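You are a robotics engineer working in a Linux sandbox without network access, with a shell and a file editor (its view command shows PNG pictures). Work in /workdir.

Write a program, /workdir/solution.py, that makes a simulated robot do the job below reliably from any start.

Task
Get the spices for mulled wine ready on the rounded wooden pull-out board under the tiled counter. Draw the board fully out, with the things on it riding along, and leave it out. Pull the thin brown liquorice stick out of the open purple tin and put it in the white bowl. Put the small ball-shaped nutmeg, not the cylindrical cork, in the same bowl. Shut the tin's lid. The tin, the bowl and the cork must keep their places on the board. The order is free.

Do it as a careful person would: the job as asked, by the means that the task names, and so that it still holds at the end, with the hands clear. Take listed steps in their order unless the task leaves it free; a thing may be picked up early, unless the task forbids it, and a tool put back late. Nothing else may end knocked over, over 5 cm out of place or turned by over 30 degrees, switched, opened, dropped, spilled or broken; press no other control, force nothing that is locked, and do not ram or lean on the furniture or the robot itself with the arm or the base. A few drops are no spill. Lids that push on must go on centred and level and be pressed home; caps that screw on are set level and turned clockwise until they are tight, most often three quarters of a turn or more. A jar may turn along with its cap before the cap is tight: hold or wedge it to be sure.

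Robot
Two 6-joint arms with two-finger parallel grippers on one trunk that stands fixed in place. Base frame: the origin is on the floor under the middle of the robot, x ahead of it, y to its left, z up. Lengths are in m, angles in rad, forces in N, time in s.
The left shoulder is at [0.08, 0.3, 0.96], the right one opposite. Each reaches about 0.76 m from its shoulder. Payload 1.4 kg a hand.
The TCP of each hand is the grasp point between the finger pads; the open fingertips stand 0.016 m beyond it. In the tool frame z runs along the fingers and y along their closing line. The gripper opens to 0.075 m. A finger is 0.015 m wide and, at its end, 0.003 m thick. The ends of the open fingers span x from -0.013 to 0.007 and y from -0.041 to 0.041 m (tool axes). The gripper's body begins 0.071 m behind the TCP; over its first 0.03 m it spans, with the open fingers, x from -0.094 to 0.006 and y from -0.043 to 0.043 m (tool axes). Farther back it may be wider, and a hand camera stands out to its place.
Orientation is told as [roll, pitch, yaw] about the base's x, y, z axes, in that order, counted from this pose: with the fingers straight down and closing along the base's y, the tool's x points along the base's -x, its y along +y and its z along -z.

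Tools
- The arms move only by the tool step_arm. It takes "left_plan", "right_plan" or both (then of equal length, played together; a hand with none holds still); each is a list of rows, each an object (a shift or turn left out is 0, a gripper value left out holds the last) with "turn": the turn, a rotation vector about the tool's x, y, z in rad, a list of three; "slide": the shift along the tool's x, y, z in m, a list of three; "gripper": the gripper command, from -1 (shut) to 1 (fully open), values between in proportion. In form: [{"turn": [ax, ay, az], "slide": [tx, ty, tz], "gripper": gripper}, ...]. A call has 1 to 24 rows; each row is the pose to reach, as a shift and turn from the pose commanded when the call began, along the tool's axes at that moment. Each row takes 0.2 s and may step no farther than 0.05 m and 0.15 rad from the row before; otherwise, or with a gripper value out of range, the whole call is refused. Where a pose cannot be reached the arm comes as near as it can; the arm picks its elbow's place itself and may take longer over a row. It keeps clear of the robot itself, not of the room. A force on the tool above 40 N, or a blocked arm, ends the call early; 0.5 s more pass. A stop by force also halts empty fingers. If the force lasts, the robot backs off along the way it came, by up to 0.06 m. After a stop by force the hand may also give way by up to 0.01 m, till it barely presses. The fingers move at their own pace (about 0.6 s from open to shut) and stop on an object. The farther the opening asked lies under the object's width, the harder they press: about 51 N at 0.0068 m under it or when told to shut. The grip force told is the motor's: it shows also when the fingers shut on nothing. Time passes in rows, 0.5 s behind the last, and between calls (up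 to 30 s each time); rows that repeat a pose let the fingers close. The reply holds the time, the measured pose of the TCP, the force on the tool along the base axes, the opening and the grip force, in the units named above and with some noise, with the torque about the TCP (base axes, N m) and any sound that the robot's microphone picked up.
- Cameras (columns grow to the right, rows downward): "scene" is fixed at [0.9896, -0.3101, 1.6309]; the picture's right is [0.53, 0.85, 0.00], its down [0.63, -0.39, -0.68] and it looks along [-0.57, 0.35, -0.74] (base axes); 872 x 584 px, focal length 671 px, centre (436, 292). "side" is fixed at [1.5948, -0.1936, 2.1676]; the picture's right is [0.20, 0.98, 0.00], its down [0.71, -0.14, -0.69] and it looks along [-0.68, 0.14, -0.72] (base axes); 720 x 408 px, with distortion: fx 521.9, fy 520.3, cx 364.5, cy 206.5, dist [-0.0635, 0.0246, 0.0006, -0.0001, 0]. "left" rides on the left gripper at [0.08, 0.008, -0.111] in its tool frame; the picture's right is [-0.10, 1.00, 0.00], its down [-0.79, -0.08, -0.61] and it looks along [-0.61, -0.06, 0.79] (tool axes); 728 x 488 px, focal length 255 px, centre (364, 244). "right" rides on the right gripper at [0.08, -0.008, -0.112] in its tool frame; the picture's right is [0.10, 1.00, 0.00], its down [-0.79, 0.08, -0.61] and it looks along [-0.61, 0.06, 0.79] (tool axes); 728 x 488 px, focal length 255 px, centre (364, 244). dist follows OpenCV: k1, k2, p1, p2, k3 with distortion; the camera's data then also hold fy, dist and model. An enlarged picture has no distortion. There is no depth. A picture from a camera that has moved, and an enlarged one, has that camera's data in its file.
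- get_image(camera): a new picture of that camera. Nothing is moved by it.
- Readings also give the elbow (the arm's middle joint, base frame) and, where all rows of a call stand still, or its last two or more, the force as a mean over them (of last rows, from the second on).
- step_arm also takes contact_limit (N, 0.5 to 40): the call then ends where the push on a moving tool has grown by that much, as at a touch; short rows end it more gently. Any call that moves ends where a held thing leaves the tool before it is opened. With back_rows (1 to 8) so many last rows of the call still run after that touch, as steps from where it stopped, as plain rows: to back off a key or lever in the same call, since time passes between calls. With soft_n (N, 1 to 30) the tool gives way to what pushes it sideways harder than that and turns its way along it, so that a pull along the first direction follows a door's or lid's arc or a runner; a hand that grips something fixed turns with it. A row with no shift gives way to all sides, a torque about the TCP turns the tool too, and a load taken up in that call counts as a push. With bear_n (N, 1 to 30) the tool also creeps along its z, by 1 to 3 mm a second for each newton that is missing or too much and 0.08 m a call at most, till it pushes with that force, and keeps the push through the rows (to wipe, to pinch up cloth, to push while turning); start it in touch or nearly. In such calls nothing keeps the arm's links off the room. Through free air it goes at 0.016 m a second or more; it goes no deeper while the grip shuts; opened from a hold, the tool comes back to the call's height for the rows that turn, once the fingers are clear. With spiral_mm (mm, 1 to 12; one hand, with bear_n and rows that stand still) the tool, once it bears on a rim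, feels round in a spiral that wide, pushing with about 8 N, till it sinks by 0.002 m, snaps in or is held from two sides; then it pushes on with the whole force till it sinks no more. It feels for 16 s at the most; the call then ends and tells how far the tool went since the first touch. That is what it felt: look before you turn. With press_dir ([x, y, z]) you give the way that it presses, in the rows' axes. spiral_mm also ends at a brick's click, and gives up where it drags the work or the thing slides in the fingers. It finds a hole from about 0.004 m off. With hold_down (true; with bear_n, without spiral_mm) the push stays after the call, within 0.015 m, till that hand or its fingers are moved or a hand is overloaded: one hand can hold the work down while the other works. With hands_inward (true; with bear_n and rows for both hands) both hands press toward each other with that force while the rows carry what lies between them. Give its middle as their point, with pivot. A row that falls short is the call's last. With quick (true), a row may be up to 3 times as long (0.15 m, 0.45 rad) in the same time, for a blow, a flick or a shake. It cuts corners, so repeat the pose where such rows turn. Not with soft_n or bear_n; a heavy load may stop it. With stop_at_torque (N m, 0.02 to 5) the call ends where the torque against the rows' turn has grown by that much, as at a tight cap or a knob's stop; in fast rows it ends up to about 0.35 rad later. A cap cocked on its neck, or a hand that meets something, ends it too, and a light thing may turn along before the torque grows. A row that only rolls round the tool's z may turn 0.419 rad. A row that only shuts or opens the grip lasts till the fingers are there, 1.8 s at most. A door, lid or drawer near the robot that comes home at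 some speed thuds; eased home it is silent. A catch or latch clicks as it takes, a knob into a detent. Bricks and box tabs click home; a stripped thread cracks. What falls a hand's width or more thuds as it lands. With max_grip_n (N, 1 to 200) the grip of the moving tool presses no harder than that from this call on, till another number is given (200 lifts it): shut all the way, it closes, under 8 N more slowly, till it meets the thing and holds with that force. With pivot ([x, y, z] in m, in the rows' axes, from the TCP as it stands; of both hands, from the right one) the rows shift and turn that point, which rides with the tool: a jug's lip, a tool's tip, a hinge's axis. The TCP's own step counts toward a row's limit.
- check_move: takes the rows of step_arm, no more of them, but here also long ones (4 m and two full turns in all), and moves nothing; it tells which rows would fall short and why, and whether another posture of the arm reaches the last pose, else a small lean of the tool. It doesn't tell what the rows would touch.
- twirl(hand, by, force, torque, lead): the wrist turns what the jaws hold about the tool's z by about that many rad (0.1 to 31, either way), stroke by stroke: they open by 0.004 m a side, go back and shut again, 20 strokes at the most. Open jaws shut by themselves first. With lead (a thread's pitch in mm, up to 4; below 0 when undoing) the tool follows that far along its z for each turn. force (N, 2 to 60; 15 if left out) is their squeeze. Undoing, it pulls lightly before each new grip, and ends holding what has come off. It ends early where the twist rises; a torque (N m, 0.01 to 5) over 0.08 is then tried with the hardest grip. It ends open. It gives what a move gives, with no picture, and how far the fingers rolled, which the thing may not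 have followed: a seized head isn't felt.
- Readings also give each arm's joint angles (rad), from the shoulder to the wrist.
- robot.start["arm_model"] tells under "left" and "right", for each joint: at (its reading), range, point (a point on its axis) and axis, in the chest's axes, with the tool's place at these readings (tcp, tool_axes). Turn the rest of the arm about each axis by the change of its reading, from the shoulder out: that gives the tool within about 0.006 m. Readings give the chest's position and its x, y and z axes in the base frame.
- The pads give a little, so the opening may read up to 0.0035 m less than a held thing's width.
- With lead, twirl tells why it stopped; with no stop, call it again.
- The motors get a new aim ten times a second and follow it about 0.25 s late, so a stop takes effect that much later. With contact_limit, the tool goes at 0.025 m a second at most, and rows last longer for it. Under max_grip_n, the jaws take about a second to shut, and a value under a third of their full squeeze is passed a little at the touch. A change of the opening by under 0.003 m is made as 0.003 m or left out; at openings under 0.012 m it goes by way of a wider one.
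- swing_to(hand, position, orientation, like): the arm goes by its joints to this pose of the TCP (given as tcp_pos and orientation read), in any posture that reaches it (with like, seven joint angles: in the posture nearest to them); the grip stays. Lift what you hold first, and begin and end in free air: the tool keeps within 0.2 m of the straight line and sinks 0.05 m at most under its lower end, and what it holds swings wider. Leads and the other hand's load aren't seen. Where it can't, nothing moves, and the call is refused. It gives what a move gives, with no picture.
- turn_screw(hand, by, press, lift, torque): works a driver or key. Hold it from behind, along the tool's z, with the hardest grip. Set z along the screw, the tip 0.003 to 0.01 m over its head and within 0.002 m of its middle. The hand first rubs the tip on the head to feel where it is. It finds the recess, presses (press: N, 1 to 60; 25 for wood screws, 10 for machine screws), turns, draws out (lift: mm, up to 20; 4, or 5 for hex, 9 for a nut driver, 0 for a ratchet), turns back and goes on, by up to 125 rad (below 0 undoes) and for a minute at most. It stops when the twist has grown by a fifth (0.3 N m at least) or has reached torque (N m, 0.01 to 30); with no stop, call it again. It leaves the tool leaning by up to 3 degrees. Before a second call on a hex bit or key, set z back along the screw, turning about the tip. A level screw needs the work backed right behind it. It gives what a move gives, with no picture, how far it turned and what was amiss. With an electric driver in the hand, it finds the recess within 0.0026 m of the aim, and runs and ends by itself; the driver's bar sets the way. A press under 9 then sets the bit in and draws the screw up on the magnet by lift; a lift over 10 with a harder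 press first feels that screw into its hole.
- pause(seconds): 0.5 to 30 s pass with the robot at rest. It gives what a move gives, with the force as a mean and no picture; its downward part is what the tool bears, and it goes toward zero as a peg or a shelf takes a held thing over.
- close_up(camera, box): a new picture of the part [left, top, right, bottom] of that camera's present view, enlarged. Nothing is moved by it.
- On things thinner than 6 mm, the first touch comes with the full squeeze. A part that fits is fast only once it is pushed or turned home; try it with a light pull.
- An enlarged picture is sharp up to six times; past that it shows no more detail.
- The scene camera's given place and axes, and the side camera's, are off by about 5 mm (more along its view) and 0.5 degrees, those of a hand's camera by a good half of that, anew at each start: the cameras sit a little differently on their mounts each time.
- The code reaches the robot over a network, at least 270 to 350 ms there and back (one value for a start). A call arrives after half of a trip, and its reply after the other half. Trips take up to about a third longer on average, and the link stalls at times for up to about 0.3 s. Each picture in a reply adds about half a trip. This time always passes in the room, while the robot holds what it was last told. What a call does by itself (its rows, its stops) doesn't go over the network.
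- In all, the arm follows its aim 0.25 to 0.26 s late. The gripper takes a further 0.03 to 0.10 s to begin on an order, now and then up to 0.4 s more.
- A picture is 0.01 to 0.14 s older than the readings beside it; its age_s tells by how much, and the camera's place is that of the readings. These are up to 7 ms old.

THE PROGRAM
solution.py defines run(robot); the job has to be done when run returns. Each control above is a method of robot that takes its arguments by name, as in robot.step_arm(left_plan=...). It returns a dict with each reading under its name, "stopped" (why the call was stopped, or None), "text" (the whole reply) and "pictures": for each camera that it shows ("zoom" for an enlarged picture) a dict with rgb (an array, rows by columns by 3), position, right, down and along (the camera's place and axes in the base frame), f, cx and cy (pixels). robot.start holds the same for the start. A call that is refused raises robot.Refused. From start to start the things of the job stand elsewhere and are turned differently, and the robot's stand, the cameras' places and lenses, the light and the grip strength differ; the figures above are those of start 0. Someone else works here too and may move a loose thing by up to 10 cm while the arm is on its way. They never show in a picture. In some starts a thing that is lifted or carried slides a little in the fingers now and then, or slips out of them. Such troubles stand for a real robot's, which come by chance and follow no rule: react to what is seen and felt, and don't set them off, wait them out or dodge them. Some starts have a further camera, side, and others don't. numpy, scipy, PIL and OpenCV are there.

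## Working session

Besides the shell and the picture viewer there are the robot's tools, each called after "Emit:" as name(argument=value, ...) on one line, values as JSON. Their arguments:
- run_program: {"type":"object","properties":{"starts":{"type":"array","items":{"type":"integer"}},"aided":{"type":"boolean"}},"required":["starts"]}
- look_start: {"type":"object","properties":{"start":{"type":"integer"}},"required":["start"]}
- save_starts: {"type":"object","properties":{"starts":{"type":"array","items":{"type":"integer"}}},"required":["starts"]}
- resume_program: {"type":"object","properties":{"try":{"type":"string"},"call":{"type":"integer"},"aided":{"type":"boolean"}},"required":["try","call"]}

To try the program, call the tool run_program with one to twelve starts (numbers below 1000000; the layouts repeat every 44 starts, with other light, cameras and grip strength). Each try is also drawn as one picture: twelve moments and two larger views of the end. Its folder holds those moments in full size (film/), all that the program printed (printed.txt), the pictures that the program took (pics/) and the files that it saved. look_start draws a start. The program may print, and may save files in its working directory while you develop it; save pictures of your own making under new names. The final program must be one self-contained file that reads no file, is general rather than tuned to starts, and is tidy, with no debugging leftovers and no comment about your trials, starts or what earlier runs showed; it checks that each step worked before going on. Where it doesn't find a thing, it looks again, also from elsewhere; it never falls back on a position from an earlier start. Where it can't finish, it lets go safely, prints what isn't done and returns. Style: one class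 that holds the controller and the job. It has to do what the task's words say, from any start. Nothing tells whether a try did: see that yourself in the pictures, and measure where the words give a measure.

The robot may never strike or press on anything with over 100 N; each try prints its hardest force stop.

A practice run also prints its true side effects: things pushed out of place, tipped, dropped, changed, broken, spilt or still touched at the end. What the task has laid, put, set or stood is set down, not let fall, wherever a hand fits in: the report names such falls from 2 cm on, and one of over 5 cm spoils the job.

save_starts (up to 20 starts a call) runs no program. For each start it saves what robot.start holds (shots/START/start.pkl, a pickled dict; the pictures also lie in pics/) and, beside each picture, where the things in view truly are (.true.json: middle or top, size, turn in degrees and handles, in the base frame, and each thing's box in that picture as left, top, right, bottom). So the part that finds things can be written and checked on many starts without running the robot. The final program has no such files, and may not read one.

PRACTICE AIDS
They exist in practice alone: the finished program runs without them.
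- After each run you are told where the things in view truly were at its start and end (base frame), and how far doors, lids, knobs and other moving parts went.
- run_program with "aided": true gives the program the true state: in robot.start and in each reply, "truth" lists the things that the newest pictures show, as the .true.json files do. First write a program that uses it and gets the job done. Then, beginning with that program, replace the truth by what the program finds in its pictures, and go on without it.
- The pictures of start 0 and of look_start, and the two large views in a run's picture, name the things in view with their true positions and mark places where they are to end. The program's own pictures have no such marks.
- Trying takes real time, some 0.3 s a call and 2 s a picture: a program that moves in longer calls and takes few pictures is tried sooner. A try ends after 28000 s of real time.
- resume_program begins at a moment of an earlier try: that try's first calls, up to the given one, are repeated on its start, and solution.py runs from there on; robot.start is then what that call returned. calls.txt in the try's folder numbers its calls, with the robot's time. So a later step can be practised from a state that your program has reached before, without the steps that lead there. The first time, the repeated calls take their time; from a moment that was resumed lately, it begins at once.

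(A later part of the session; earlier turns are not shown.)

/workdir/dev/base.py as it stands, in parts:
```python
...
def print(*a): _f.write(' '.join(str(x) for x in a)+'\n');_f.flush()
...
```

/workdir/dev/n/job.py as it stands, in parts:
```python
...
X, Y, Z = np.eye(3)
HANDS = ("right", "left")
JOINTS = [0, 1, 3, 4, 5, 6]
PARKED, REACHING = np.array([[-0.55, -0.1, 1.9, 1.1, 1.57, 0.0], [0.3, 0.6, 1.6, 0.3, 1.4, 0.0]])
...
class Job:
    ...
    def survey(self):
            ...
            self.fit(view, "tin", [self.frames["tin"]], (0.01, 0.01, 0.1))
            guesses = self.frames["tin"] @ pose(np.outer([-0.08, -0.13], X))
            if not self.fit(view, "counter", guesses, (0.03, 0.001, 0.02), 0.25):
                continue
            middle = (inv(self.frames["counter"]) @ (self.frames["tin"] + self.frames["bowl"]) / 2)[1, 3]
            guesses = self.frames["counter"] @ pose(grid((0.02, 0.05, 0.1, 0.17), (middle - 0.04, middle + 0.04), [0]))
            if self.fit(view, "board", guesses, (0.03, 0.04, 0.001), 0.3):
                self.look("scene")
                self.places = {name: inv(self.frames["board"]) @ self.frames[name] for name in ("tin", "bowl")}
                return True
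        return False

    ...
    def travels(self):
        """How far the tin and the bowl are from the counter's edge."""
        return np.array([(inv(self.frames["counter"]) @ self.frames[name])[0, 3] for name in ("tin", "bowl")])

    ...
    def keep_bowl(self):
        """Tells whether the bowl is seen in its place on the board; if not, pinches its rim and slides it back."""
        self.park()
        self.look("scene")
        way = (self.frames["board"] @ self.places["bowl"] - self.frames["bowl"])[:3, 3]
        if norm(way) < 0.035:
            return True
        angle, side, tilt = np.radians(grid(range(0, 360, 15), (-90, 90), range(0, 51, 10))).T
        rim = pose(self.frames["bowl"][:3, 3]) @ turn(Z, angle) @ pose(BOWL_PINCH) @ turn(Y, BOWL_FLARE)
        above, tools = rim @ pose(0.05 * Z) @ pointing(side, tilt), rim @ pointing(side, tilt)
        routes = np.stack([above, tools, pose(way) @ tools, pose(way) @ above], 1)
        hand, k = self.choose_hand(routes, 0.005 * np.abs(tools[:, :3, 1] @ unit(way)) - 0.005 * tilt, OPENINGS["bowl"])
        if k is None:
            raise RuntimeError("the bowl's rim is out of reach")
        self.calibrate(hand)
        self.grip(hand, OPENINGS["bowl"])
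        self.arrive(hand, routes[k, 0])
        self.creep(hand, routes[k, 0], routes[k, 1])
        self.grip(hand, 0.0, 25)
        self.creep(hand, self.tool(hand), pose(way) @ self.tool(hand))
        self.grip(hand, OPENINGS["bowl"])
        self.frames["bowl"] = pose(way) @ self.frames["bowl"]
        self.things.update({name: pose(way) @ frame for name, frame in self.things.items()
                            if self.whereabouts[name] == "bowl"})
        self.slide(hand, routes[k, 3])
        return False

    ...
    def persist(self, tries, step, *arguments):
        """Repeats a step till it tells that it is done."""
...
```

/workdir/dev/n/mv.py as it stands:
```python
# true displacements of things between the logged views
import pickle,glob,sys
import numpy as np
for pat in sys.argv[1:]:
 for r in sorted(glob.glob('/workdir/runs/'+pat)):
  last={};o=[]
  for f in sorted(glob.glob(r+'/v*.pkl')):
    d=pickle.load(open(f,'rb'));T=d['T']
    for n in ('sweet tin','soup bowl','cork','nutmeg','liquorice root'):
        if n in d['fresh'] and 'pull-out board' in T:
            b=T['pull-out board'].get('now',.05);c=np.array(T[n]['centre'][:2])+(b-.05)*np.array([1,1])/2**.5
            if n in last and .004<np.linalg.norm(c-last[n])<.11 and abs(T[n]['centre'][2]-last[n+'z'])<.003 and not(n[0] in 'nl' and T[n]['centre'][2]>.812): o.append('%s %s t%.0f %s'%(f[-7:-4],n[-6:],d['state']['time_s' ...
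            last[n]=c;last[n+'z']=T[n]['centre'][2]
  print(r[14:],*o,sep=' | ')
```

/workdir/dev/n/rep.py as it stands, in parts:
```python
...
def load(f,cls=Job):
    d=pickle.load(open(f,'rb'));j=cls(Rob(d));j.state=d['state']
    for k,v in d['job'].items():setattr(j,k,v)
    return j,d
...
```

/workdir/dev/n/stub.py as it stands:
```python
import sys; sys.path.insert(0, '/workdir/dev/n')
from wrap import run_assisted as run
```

```bash
cd /workdir/dev/n; export OMP_NUM_THREADS=1 OPENBLAS_NUM_THREADS=1; python3 mv.py '042_*'; cut -c1-170 /workdir/runs/042_start62/log.txt
```

```text
042_start62 | 030 e root t276 [64. 39.]
  4   4.8  look#2 scene 83/85 True dtin [-0.4  0.7] off [-2.6  1.7]
  4   4.8  > draw_board
  5   4.8   look#3 scene 118/118 True dtin [-0.6 -0.9] off [-3.2  0.8]
  5   4.8     rec cork board boa:0.43  (unseen)
  5   4.8     rec nutmeg NO tin:0.39 boa:0.38  
  6   4.8   look#4 side 141/152 True dtin [0. 0.] off [-3.2  0.8]
  6   4.8     rec nutmeg board tin:0.30 boa:0.55 nearc:0.22 err [-1.  6.  1.] 
 10  14.9   look#5 right 182/185 OK d [-2.2  0.  -2.9] [-3.3  0.1  0.9] err [ 0.6  0.1 -0.   1.4  1.9 -2.3] [1.4 3.6 0.8]
 13  18.4   look#6 right 168/175 OK d [ 0.3  0.4 -0.3] [-0.1  0.2  0.2] err [ 0.7  0.1 -0.1  1.7  1.9 -2.4] [2.9 2.8 0.9]
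 14  20.2   grip right 0.075 -> 0.0750 F [6.3 1.7 1.5]
 25  37.7   grip right 0.000 -> 0.0294 F [-2.1 -0.1  1.1]
 44  60.9   pull (np.float64(0.15640462751714662), True) room 0.142 F [15.9 11.  -0.7]
 46  63.8   grip right 0.075 -> 0.0748 F [-0.5  0.8  0.1]
 48  65.8   ride#7 [-105.4 -107.1    0. ] [-106.6 -114.5    0. ] 0.2
 48  65.8  > keep_bowl
 52  73.4   look#8 scene 92/92 True dtin [-1.3 -1. ] off [-2.8 -1.3]
 52  73.4  > locate stick
 53  73.4   look#9 scene 114/114 True dtin [0.2 0. ] off [-2.7 -1.2]
 53  73.4     rec stick tin tin:0.49 boa:0.25 err [-2.  2.  0.] dyaw -0 
 53  73.4  > pick stick
 53  73.4   plan right stick tin -26 tilt 35
 53  73.4   bowlplan right 13
 53  73.4   plan left stick tin -9 tilt 48
 53  73.4   bowlplan left -inf
 57  83.5   look#10 left 114/116 OK d [-0.5 -1.8 -0.4] [-0.5 -0.3  1.1] err [ 0.   0.1  0.1 -0.7  0.6  1. ] [-2.9 -0.8 -0.6]
 60  86.8   look#11 left 141/156 OK d [-1.8 -1.7 -1.7] [-0.1  0.1 -0.2] err [ 0.1  0.4  0.  -1.   0.3  1. ] [-4.8 -0.4 -0.3]
 61  88.7   grip left 0.026 -> 0.0265 F [-0.7  0.3 -1.4]
 61  88.7   plan left stick tin -13 tilt 48
 63  94.8   travel left gap 24 (ends 58 24) miss [2.2 2.2 3.9]
 64  94.8   look#12 left 171/207 OK d [0.9 0.9 0.8] [ 0.4 -0.5  0.1] err [-0.1  0.3  0.2 -1.1  0.7  0.5] [-6.  -2.1 -0.2]
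 64  94.8     rec stick tin nears:0.20 err [ 5. -7.  0.] dyaw 2 
 71 107.0   press 2 d [  7.1  -5.1 -18.4] tips 804.1 F [-2.7  2.3  1.7]
 72 109.0   grip left 0.000 -> 0.0090 F [ 0.  -0.1  1.1]
 72 109.0   grasp miss [-4.8  0.2  6.5] [-0.6 -5.2  0.6]
 74 113.2  > put_down left
 74 113.2   bowlplan left -inf
 74 113.2   bowlplan right 10
 74 113.2   relay 14
 77 123.0   travel left gap 27 (ends 27 35) miss [-0.  -0.1 15.3]
 79 124.3   look#13 scene 92/92 True dtin [ 0.  -0.1] off [-2.6 -1.3]
 80 124.3   look#14 left 227/269 OK d [-1.2  0.3 -0.8] [-0.4  0.3 -0.1] err [-0.2  0.   0.8 -1.5  0.2  0.6] [-6.5 -2.3  0.7]
 84 131.2   grip left 0.023 -> 0.0231 F [-1.3  0.5  2.7]
 85 133.0  > locate stick
 86 133.0   look#15 left 193/229 OK d [-0.8  0.4 -0.8] [0.  0.2 0.1] err [-0.3  0.1  0.9 -1.3  0.1  0.7] [-6.7 -2.6  0.9]
 86 133.0     rec stick board nears:0.60 tin:0.00 bow:0.00 boa:0.60 err [-5. -0.  0.] dyaw 1 
 86 133.0  > shut_lid
 90 142.5   lid#16 110 110.0
 93 148.4   look#17 right 185/187 OK d [ 0.6 -0.1  0.8] [ 0.3 -0.3 -0.2] err [ 0.8  0.1 -0.1  1.3  1.9 -2.1] [2.4 1.4 1.1]
 94 150.4   grip right 0.000 -> 0.0000 F [-0.1 -0.3  0.1]
100 164.8   !! right None ['heard: thud'] F [-5.6 -2.9  2.2]
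101 167.6   press 3 d [10.2  3.8 -2. ] tips 872.1 F [-0.9 -0.8  3.7]
102 169.6  > shut_lid
106 177.9   lid#18 0 -0.0
106 177.9  > locate nutmeg
107 177.9   look#19 scene 115/115 True dtin [-0.3 -0.2] off [-2.9  1.4]
107 177.9     rec nutmeg board nearn:0.55 nearc:0.00 tin:0.00 boa:0.55 nearc:0.00 err [-0. -2.  1.] 
107 177.9  > pick nutmeg
107 177.9   plan right nutmeg board 11 tilt 29
107 177.9   bowlplan right 9
107 177.9   plan left nutmeg board 4 tilt 57
107 177.9   bowlplan left -inf
111 186.9   look#20 right 192/200 OK d [ 0.3 -1.  -0.9] [-0.   0.1 -0.4] err [ 0.6  0.3 -0.2  1.4  2.  -1.9] [1.9 1.9 1.2]
112 188.9   grip right 0.046 -> 0.0462 F [-0.9 -1.  -0.4]
112 188.9   plan right nutmeg board 11 tilt 29
114 193.0   look#21 right 95/127 OK d [-1.2 -0.4 -0.3] [-0.3 -0.1  0.3] err [ 0.8  0.2  0.2  1.2  2.3 -2.2] [1.7 1.3 2.2]
114 193.0     rec nutmeg board nearn:0.60 nearc:0.00 tin:0.00 boa:0.60 nearc:0.00 err [-2. -7.  1.] 
120 202.4   press 2 d [  0.    1.1 -12.8] tips 799.4 F [ 0.1 -1.3  4.6]
121 204.3   grip right 0.000 -> 0.0239 F [6.7 0.1 5.9]
121 204.3   grasp miss [-3.1 -5.   3.9] [ 0.8 -1.3 -0.3]
123 207.7  > put_down right
123 207.7   bowlplan right 9
126 217.5   travel right gap 35 (ends 35 35) miss [ 3.6 -4.1  2.6]
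128 218.5   look#22 scene 44/60 True dtin [-0.2 -0. ] off [-3.1  1.4]
129 218.5   look#23 right 187/234 OK d [ 3.7 -0.4  0.4] [ 0.6 -0.3  0.3] err [ 1.3  0.6 -0.3  0.9  1.9 -1.7] [ 2.7 -5.2  2.9]
135 228.0   grip right 0.038 -> 0.0380 F [-1.2  0.2  0.4]
136 230.0  > locate nutmeg
137 230.0   look#24 right 182/242 OK d [ 0.2 -0.5 -1.1] [-0.1  0.3 -0. ] err [ 1.3  0.6 -0.4  1.3  2.  -1.8] [ 3.8 -5.9  2.2]
137 230.0     rec nutmeg bowl nearn:0.54 tin:0.00 bow:0.55 boa:0.19 err [-6. -3.  6.] 
137 230.0  > locate stick
138 230.0   look#25 right 183/242 OK d [ 0.3  0.  -0.2] [0.  0.1 0. ] err [ 1.3  0.7 -0.5  1.4  2.  -1.8] [ 4.3 -6.1  2. ]
138 230.0     rec stick NO nears:0.00  
141 238.3   look#26 scene 116/116 True dtin [-0.4 -1. ] off [-3.5  0.5]
141 238.3     rec stick NO nears:0.18  
142 238.3   look#27 side 121/140 True dtin [0. 0.] off [-3.5  0.5]
142 238.3     rec stick board nears:0.60 tin:0.00 bow:0.00 boa:0.60 err [-1.  4.  0.] dyaw 0 
142 238.3  > pick stick
142 238.3   plan right stick board 13 tilt 21
142 238.3   bowlplan right 8
142 238.3   plan left stick board 13 tilt 22
142 238.3   bowlplan left -inf
146 246.1   look#28 right 184/201 OK d [-0.9  0.   0.7] [-0.1  0.1 -0.2] err [ 1.5  0.8 -0.9  1.7  2.2 -1.5] [ 3.6 -7.1  2.1]
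147 247.9   grip right 0.026 -> 0.0260 F [-3.1 -1.3  0.1]
147 247.9   plan right stick board 13 tilt 21
149 252.2   look#29 right 130/131 OK d [-2.2  3.2 -1.1] [0.5 0.2 0. ] err [ 1.8  1.2 -1.2  1.6  1.8 -1.1] [ 2.5 -8.1  2.5]
149 252.2     rec stick board nears:0.60 tin:0.02 bow:0.00 boa:0.60 err [-3. -1.  0.] dyaw 1 
156 263.6   press 2 d [ 0.6  0.4 -6.2] tips 799.9 F [2.6 2.5 4.8]
157 265.4   grip right 0.000 -> 0.0000 F [-2.2 -0.6  3.1]
157 265.4   grasp miss [-1.5  1.1  0.8] [-0.5 -0.5 -0.2]
157 265.4  PRINT the right hand doesn't hold the stick
157 265.4  > back_off
158 266.6   grip right 0.020 -> 0.0199 F [-0.6 -0.7  3.8]
159 268.4  > locate stick
163 276.4   look#30 scene 115/115 True dtin [0.3 0.3] off [-3.1  0.7]
163 276.4     rec stick NO tin:0.00 bow:-0.09 boa:0.45  
164 276.4   look#31 side 121/139 True dtin [0. 0.] off [-3.1  0.7]
164 276.4     rec stick board tin:0.00 bow:0.00 boa:0.60 err [-1.  5.  0.] dyaw -1 
164 276.4  > pick stick
164 276.4   plan right stick board 9 tilt 34
164 276.4   bowlplan right 13
164 276.4   plan left stick board 10 tilt 29
164 276.4   bowlplan left -inf
168 284.5   look#32 right 179/201 OK d [ 0.7 -1.9  0.1] [-0.6 -0.2 -0.2] err [ 1.7  1.3 -1.4  1.6  2.4 -1.3] [ 2.  -8.   2.8]
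169 286.4   grip right 0.026 -> 0.0260 F [-5.1 -2.3 -1.5]
169 286.4   plan right stick board 9 tilt 34
171 290.7   look#33 right 126/134 OK d [-0.8  2.7 -0.2] [ 0.5 -0.2 -0.2] err [ 2.   1.4 -1.5  1.2  2.4 -0.7] [ 1.5 -8.8  2.8]
171 290.7     rec stick board nears:0.60 tin:0.00 bow:0.00 boa:0.60 err [-4.  1.  0.] dyaw 1 
178 301.9   press 2 d [ 2.7  3.5 -7.1] tips 800.0 F [2.7 1.9 5. ]
179 303.9   grip right 0.000 -> 0.0090 F [-8.9 -6.5  3.3]
179 303.9   grasp miss [-3.3  1.8  3.1] [-0.5 -1.1  0.4]
181 307.4  > put_down right
181 307.4   bowlplan right 13
185 319.3   travel right gap 37 (ends 45 37) miss [ 1.2 -2.8  4.3]
186 319.3   look#34 scene 60/60 True dtin [0.1 0.4] off [-3.1  1.1]
187 319.3   look#35 right 147/168 OK d [-1.  -1.   1.1] [-0.1  0.1  0.5] err [ 1.8  1.4 -1.8  1.6  2.1 -1.3] [ 0.9 -9.   2.8]
191 325.9   grip right 0.023 -> 0.0231 F [-1.4  0.3  0.8]
192 327.9  > locate stick
193 327.9   look#36 right 167/189 OK d [ 0.1 -1.6 -0.8] [-0.1  0.  -0.1] err [ 1.7  1.6 -1.8  1.5  2.2 -1.4] [ 0.8 -9.2  2.8]
193 327.9     rec stick bowl nears:0.42 tin:0.00 bow:0.43 boa:0.24 err [ 4. -4.  9.] dyaw 2 
193 327.9  > draw_board
196 335.5   look#37 scene 80/80 True dtin [0.3 0. ] off [-2.8  1.1]
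196 335.5  > keep_bowl
197 335.5   look#38 scene 79/80 True dtin [0.1 0.1] off [-2.7  1.2]
197 335.5  > locate stick
198 335.5   look#39 scene 79/80 True dtin [0.  0.1] off [-2.7  1.3]
198 335.5     rec stick bowl nears:0.43 tin:0.00 bow:0.43 boa:0.26 err [17. -9. 23.] dyaw 2 
198 335.5  > shut_lid
199 335.5   lid#40 0 -0.0
199 335.5  > locate nutmeg
200 335.5   look#41 scene 79/80 True dtin [0.3 0.2] off [-2.5  1.4]
200 335.5     rec nutmeg bowl nearn:0.43 tin:0.00 bow:0.39 boa:0.28 err [ 8. -2.  8.] 
200 335.5  > locate stick
201 335.5   look#42 scene 79/80 True dtin [-0.2 -0.2] off [-2.7  1.2]
201 335.5     rec stick bowl nears:0.48 tin:0.00 bow:0.47 boa:0.27 err [16. -9. 21.] dyaw 3 
202 335.5  look#43 scene 79/80 True dtin [0.1 0.1] off [-2.7  1.4]
202 335.5  PRINT Done.
202 335.5  cpu 47
```

```bash
cd /workdir/dev/n; cat rep.py; cat >> wrap.py <<'E'

def resumed(robot,run,first,last,cls=None):
    """practice only: a job with the state of an earlier try's view"""
    cls=cls or Assisted
    a=pickle.load(open('/workdir/runs/%s/v%03d.pkl'%(run,first),'rb'));d=pickle.load(open('/workdir/runs/%s/v%03d.pkl'%(run,last),'rb'))
    now=robot.start;st=d['start']
    for p in st['pictures'].values():p['rgb']=np.zeros(p['rgb'],np.uint8)
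    class R:
        start=st;Refused=robot.Refused
        def __getattr__(s,k):return getattr(robot,k)
    j=cls(R());j.state=dict(d['state'],**{k:v for k,v in now.items() if k!='pictures'})
    for k,v in d['job'].items():setattr(j,k,v)
    f=a['job']['frames'];j.places={n:inv(f['board'])@f[n] for n in('tin','bowl')}
    return j
E
cat > /workdir/solution.py <<'E'
import sys; sys.path.insert(0, '/workdir/dev/n')
from wrap import *
def run(robot):
    j=resumed(robot,'034_start62',3,8);j.verbose=True;j.working=None
    print(j.persist(3,j.keep_bowl))
E
```

```text
# replay helpers
from job import *
import job,pickle,sys,glob,copy
from core import mont
np.set_printoptions(precision=1,suppress=True,linewidth=220)
class Rob:
    Refused=KeyError
    def __init__(s,d):
        s.start=copy.deepcopy(d['start'])
        for c,p in s.start['pictures'].items(): p['rgb']=np.zeros(p['rgb'],np.uint8)
        s.pic=dict(d['pic'],rgb=cv2.imdecode(d['pic']['rgb'],1))
    def get_image(s,camera):return dict(pictures={camera:s.pic})
    def close_up(s,camera,box):return dict(pictures=dict(zoom=s.pic))
def load(f,cls=Job):
    d=pickle.load(open(f,'rb'));j=cls(Rob(d));j.state=d['state']
    for k,v in d['job'].items():setattr(j,k,v)
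    return j,d
def wire(im,v,parts,c=(0,255,0)):
    for p in parts:
        p=p[(p-v['frame'][:3,3])@v['frame'][:3,2]>.005]
        if len(p)>2:cv2.polylines(im,[cv2.convexHull(np.round(project(v,p)).astype(np.int32))],True,c,1)
    return im
def bgr(p):return np.ascontiguousarray(p['rgb'][...,::-1]).copy()
```

Emit:
resume_program(try="034_start62", call=50, aided=true)

```text
start 62: the program ran to its end; ended at 115 s after 30 calls; force stops 0; side effects: none; picture: runs/043_start62/film.png
truly, at the start (base frame, m): pull-out board middle [0.905, 0.038, 0.786], slid to 0.05 (shut 0.0, open 0.2); liquorice root middle [0.712, 0.005, 0.809], turned -45.0 degrees; soup bowl middle [0.771, -0.221, 0.83], turned 158.0 degrees; nutmeg middle [0.642, -0.038, 0.809], turned -29.0 degrees; sweet tin lid middle [0.661, -0.046, 0.918], turned to 110.0 degrees (shut 0.0, open 110.0); spark button middle [0.297, 0.7, 0.916], slid to -0.0 (shut 0.0, open 0.004); sweet tin middle [0.716, 0.008, 0.832], turned 135.0 degrees; fridge door middle [0.339, 0.474, 0.481], turned to 0.0 degrees (shut 0.0, open 100.0)
truly, at the end (base frame, m): pull-out board middle [0.799, -0.068, 0.786], slid to 0.2 (shut 0.0, open 0.2); liquorice root middle [0.606, -0.101, 0.809], turned -45.0 degrees; soup bowl middle [0.665, -0.326, 0.83], turned 152.0 degrees; nutmeg middle [0.536, -0.144, 0.809], turned -29.0 degrees; sweet tin lid middle [0.555, -0.153, 0.918], turned to 110.0 degrees (shut 0.0, open 110.0); spark button middle [0.297, 0.7, 0.916], slid to -0.0 (shut 0.0, open 0.004); small burner knob middle [0.365, 0.768, 0.917], turned to 0.0 degrees (shut 0.0, open 160.0); big burner knob middle [0.414, 0.817, 0.917], turned to 0.0 degrees (shut 0.0, open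 160.0)
truly, parts that move: pull-out board slides from 0 (shut) to 200 (open) mm: 50 at the start, 50 to 200 on the way, 200 at the end; sweet tin lid turns from 0 (shut) to 110 (open) degrees: 110 at the start, 110 to 110 on the way, 110 at the end; spark button slides from 0 (shut) to 4 (open) mm: -0 at the start, -0 to -0 on the way, -0 at the end; fridge door turns from 0 (shut) to 100 (open) degrees: 0 at the start, 0 to 0 on the way, 0 at the end; small burner knob turns from 0 (shut) to 160 (open) degrees: 0 at the start, 0 to 0 on the way, 0 at the end; big burner knob turns from 0 (shut) to 160 (open) degrees: 0 at the start, 0 to 0 on the way, 0 at the end
True
```

```bash
cd /workdir; cut -c1-170 runs/043_start62/log.txt
```

```text
  0  71.6  > keep_bowl
  1  71.6   look#1 scene 3/60 True dtin [ 0.3 -0.1] off [-108.2 -106.3]
  4  77.7   look#2 right 160/162 OK d [ 0.2 -0.2  1.1] [ 0.1 -0.3 -0.1] err [ 0.7  0.1 -0.2  1.   1.7 -2.3] [ 0.3 -1.   0.2]
  5  79.5   grip right 0.032 -> 0.0319 F [-3.  -1.8 -1.8]
  7  85.7   travel right gap 21 (ends 60 21) miss [-0.9 -3.7  3.5]
  8  86.7   slide miss [ 0.7 -0.8  1. ] F [-1.9  0.4  1.2]
  9  86.7   look#3 scene 82/82 True dtin [-0.2  0.2] off [-1.4 -0.2]
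 10  86.7   look#4 right 135/156 OK d [3.9 1.  0.6] [ 0.1 -0.1 -0.3] err [ 1.3  0.1 -0.3  1.2  2.  -1.4] [ 3.4 -5.2 -0.9]
 11  88.8   slide miss [ -0.8   1.4 -10.4] F [ 4.5 -1.1  1.2]
 12  89.8   slide miss [-1.4  0.2 -9.3] F [-8.2  1.  -1.8]
 13  90.9   slide miss [ 0.3 -0.1 -0.1] F [ 4.   0.3 -1.7]
 14  91.9   slide miss [ 2.6 -1.5  9.1] F [11.5 -1.3  2.2]
 15  93.1   slide miss [-0.9 -0.3  4.1] F [ 0.7 -0.6  0.2]
 16  94.3   slide miss [ 0.1 -0.1  7.2] F [ 5.1 -0.9  1.8]
 17  95.7   slide miss [-0.9 -0.4 -2.9] F [-13.5   1.1  -1.5]
 18  96.7   slide miss [1.1 0.2 2. ] F [-1.5 -0.2  1.2]
 19  98.9   grip right 0.000 -> 0.0080 F [-4.3  0.1  0.4]
 20  99.9   slide miss [ 0.7  5.8 -0.1] F [0.  0.3 0.4]
 21 101.1   slide miss [2.3 4.2 0. ] F [5.9 1.7 1.4]
 22 102.3   slide miss [1.9 1.3 0.1] F [13.5 -0.8  2.4]
 23 103.6   slide miss [ 1.3 -1.1 -0.3] F [ 5.6  1.2 -0.7]
 24 104.6   slide miss [ 0.  -0.1 -0.2] F [ 0.4  0.9 -0.9]
 25 105.6   slide miss [-0.5  0.6  0.1] F [1.7 0.6 0.1]
 26 106.8   grip right 0.032 -> 0.0321 F [-0.9  1.  -0.5]
 27 108.8   slide miss [ -3.4  -1.3 -10.4] F [-8.   2.5 -2.8]
 27 108.8  > keep_bowl
 29 114.7   travel right gap 20 (ends 20 156) miss [-1.1 -1.9  4.5]
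 30 114.7   look#5 scene 92/92 True dtin [-0.2  0.1] off [-1.6 -0.1]
```

View /workdir/runs/043_start62/film.png

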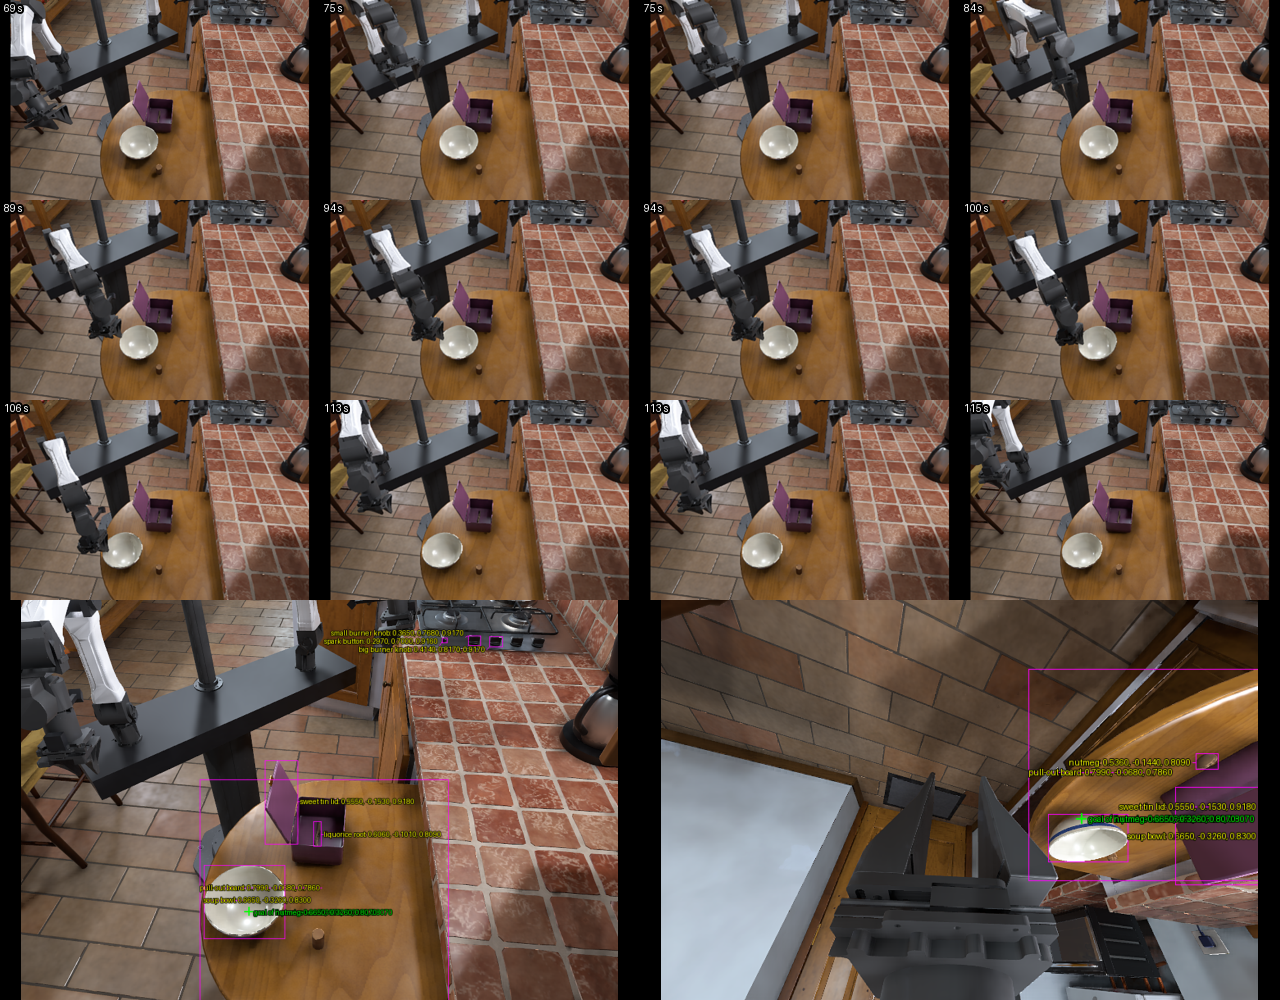

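```bash
cd /workdir/dev/n; export OMP_NUM_THREADS=1 OPENBLAS_NUM_THREADS=1; python3 - <<'E'
s=open('job.py').read()
def sub(a,b):
    global s
    assert s.count(a)==1,(s.count(a),a)
    s=s.replace(a,b)
sub('''        way = (self.frames["board"] @ self.places["bowl"] - self.frames["bowl"])[:3, 3]
        if norm(way) < 0.035:
''','''        tin_way, way = ((self.frames["board"] @ self.places[name] - self.frames[name])[:3, 3] for name in VESSELS)
        if min(norm(way), norm(way - tin_way)) < 0.035:
''')
sub('''[0, 3] for name in ("tin", "bowl")])''','''[0, 3] for name in VESSELS])''')
sub('''self.frames[name] for name in ("tin", "bowl")}''','''self.frames[name] for name in VESSELS}''')
sub('''HANDS = ("right", "left")
''','''HANDS, VESSELS = ("right", "left"), ("tin", "bowl")
''')
open('job.py','w').write(s)
E
cp job.py job_v9.py; cp stub.py /workdir/solution.py; sed -n 1,75p /workdir/runs/034_start68/log.txt | cut -c1-170; cat s2.py
```

```text
  4   4.8  look#2 scene 49/68 True dtin [ 3.4 -1.7] off [ 9.  -3.1]
  4   4.8  > draw_board
  5   4.8   look#3 scene 73/104 True dtin [-0.2  0.4] off [ 8.8 -2.7]
  5   4.8     rec cork board boa:0.53  (unseen)
  5   4.8     rec nutmeg NO tin:0.26 boa:0.41  
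  6   4.8   look#4 side 137/142 True dtin [0. 0.] off [ 8.8 -2.7]
  6   4.8     rec nutmeg board tin:0.15 boa:0.60 nearc:0.23 err [ 2. -3.  1.] 
 10  14.8   look#5 right 170/176 OK d [ 7.  -2.4  0.4] [-0.6  0.   0.3] err [-0.3  0.1 -0.3  0.6 -0.1 -0.7] [5.7 0.7 0.9]
 13  18.0   look#6 right 152/160 OK d [ 1.7  0.  -0.4] [-0.3 -0.2  0. ] err [-0.2  0.3 -0.4  0.5  0.2 -0.9] [6.9 0.1 1.5]
 14  19.7   grip right 0.075 -> 0.0750 F [-0.7  0.6 -0.1]
 25  37.3   grip right 0.000 -> 0.0279 F [-3.8 -0.7  3.7]
 44  60.1   pull (np.float64(0.15570322516553647), True) room 0.144 F [20.7 10.2 -0.3]
 46  63.1   grip right 0.075 -> 0.0745 F [ 0.6 -0.1  0.1]
 48  65.1   ride#7 [-106.6 -105.2    0. ] [-107.7 -112.4    0. ] 0.2
 48  65.1  > locate stick
 52  73.1   look#8 scene 54/98 True dtin [-0.1  0.4] off [ 8.1 -1.6]
 52  73.1     rec stick NO tin:0.27 boa:0.25  
 53  73.1   look#9 side 124/144 True dtin [0. 0.] off [ 8.1 -1.6]
 53  73.1     rec stick NO tin:0.29 boa:0.44  
 57  81.0   look#10 right 127/189 OK d [-2.9 -0.8 -0.3] [0.4 0.2 0.1] err [-0.1  0.1  0.2 -0.  -0.  -0.5] [ 6.2 -0.6  2.4]
 57  81.0     rec stick NO tin:0.00 boa:0.29  
 60  87.1   look#11 right 178/184 OK d [ 1.3 -0.8  0.4] [-0.3 -0.6  0.1] err [-0.1  0.1  0.1 -0.2  0.2 -0.9] [ 6.  -0.9  2. ]
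 60  87.1     rec stick NO tin:0.00 boa:0.23  
 63  94.5   look#12 right 135/161 OK d [-2.3  1.5 -4.1] [0.2 0.9 0.2] err [-0.4  0.5 -0.  -0.2 -0.8 -0.8] [ 3.8 -1.   1.3]
 63  94.5     rec stick NO tin:0.00 boa:0.16  
 69 109.0   look#13 left 101/109 OK d [ 10.7  11.8 -13.7] [2.3 1.8 1.3] err [-0.9  1.5  0.4  0.9  1.  -0.5] [ 9.9  2.3 -0.5]
 69 109.0     rec stick NO tin:0.15 boa:0.28  
 72 115.0   look#14 left 118/150 OK d [ 1.9 -1.2  5. ] [ 0.6 -0.7  0.1] err [-0.4  1.   0.1  2.   2.1 -0.3] [13.1 -1.   0.1]
 72 115.0     rec stick NO tin:0.01 boa:0.18  
 75 122.1   look#15 left 128/150 OK d [-1.5 -2.7  1.5] [-0.2  0.5 -0.1] err [-0.2  0.7  0.3  2.4  1.8  0. ] [15.5 -2.2  0.5]
 75 122.1     rec stick tin tin:0.51 boa:0.27 err [4. 2. 0.] dyaw -0 
 75 122.1  > pick stick
 75 122.1   plan right stick tin -23 tilt 35
 75 122.1   bowlplan right 15
 75 122.1   plan left stick tin 14 tilt 14
 75 122.1   bowlplan left -inf
 76 125.8   grip left 0.026 -> 0.0264 F [-4.5  0.5 -2.7]
 76 125.8   plan left stick tin 14 tilt 14
 78 129.6   look#16 left 167/236 OK d [ 1.6 -1.4 -0. ] [-0.  -0.2  0.2] err [-0.1  0.6  0.6  2.   1.9  0.3] [17.  -3.1  1. ]
 78 129.6     rec stick tin nears:0.60 tin:0.60 boa:0.21 err [0. 1. 0.] dyaw 0 
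 86 141.7   press 2 d [  0.2  -0.5 -11.1] tips 801.6 F [ 1.1 -0.3  4.2]
 87 143.7   grip left 0.000 -> 0.0092 F [-3.7  2.5  3. ]
 87 143.7   grasp miss [-3.8 -0.9  3.4] [ 0.5 -0.8 -0.1]
 89 147.3  > put_down left
 89 147.3   bowlplan left -inf
 89 147.3   bowlplan right 8
 89 147.3   bowlplan right 11
 89 147.3   bowlplan right 11
 89 147.3   bowlplan right 8
 89 147.3   relay -1
 91 160.4   travel left gap 28 (ends 28 53) miss [ 4.  -0.8  8.1]
 93 161.5   look#17 scene 12/68 True dtin [1.9 0.4] off [ 8.  -2.2]
 94 161.5   look#18 left 90/146 OK d [ 1.2 -0.6  0.3] [ 0.3 -0.3 -0. ] err [0.1 0.5 0.5 2.  2.3 0.4] [17.6 -2.7  0.3]
 97 167.7   grip left 0.023 -> 0.0231 F [-2.2 -0.8  0.9]
 98 169.7  > locate stick
 99 169.7   look#19 left 93/155 OK d [ 0.7  0.1 -0.1] [ 0.3 -0.1 -0.2] err [0.3 0.6 0.4 2.  2.6 0.2] [17.9 -2.5  0.1]
 99 169.7     rec stick board nears:0.56 tin:0.07 bow:0.00 boa:0.56 err [1. 7. 0.] dyaw -0 
 99 169.7  > shut_lid
102 176.7   lid#20 110 110.0
106 183.9   look#21 right 154/165 OK d [ 1.5 -1.6  1.2] [-0.2 -0.6 -0. ] err [-0.5  0.4 -0.1 -0.3 -0.5 -1.2] [ 3.5 -0.9  0.8]
107 185.8   grip right 0.000 -> 0.0000 F [-4.2 -2.8 -2.7]
114 203.6   !! right None ['heard: thud'] F [ 0.2 -0.9  3.9]
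114 203.6   press 3 d [ 6.3  4.6 -5.8] tips 871.5 F [ 0.2 -0.9  3.9]
115 205.6  > shut_lid
119 214.1   lid#22 0 -0.0
119 214.1  > locate nutmeg
120 214.1   look#23 scene 36/92 True dtin [-0.1  0.5] off [ 7.9 -1.6]
120 214.1     rec nutmeg board nearn:0.44 nearc:0.02 tin:0.14 boa:0.44 err [ 5. -5.  1.] 
120 214.1  > pick nutmeg
120 214.1   plan right nutmeg board 11 tilt 28
120 214.1   bowlplan right 15
120 214.1   plan left nutmeg board 11 tilt 29
120 214.1   bowlplan left -12
124 224.2   look#24 right 188/192 OK d [-1.  -0.1 -0.2] [-0.1  0.1 -0. ] err [-0.5  0.4 -0.1 -0.2 -0.4 -1.1] [ 3.5 -1.   0.8]
125 226.6   grip right 0.046 -> 0.0464 F [0.6 0.6 0.4]
from rep import *
ims=[]
for a in sys.argv[2:]:
    r,k=a.split(':');j,d=load('/workdir/runs/%s/v%03d.pkl'%(r,int(k)))
    im=bgr(j.robot.pic)
    v=j.look(d['camera'],d['around'])
    if v is not None:
        wire(im,v,j.parts('tin','bowl'))
        for n,f in j.things.items():
            for p in project(v,apply(f,j.spine(n))):cv2.circle(im,tuple(int(x) for x in p),1,(0,0,255),-1)
    cv2.putText(im,a+' '+d['camera'],(4,24),0,.7,(0,255,255),2);ims.append(im)
c=int(sys.argv[1]);mont(ims,c,min(728,1500//c))
```

```bash
cd /workdir/dev/n; export OMP_NUM_THREADS=1 OPENBLAS_NUM_THREADS=1; python3 s2.py 3 034_start68:8 034_start68:9 034_start68:10 034_start68:13 034_start68:14 034_start68:15 034_start68:17 034_start68:23 034_start68:3; python3 -c "
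from PIL import Image; print(Image.open('/workdir/dev/a.png').size)"
```

```text
(1500, 1005)
```

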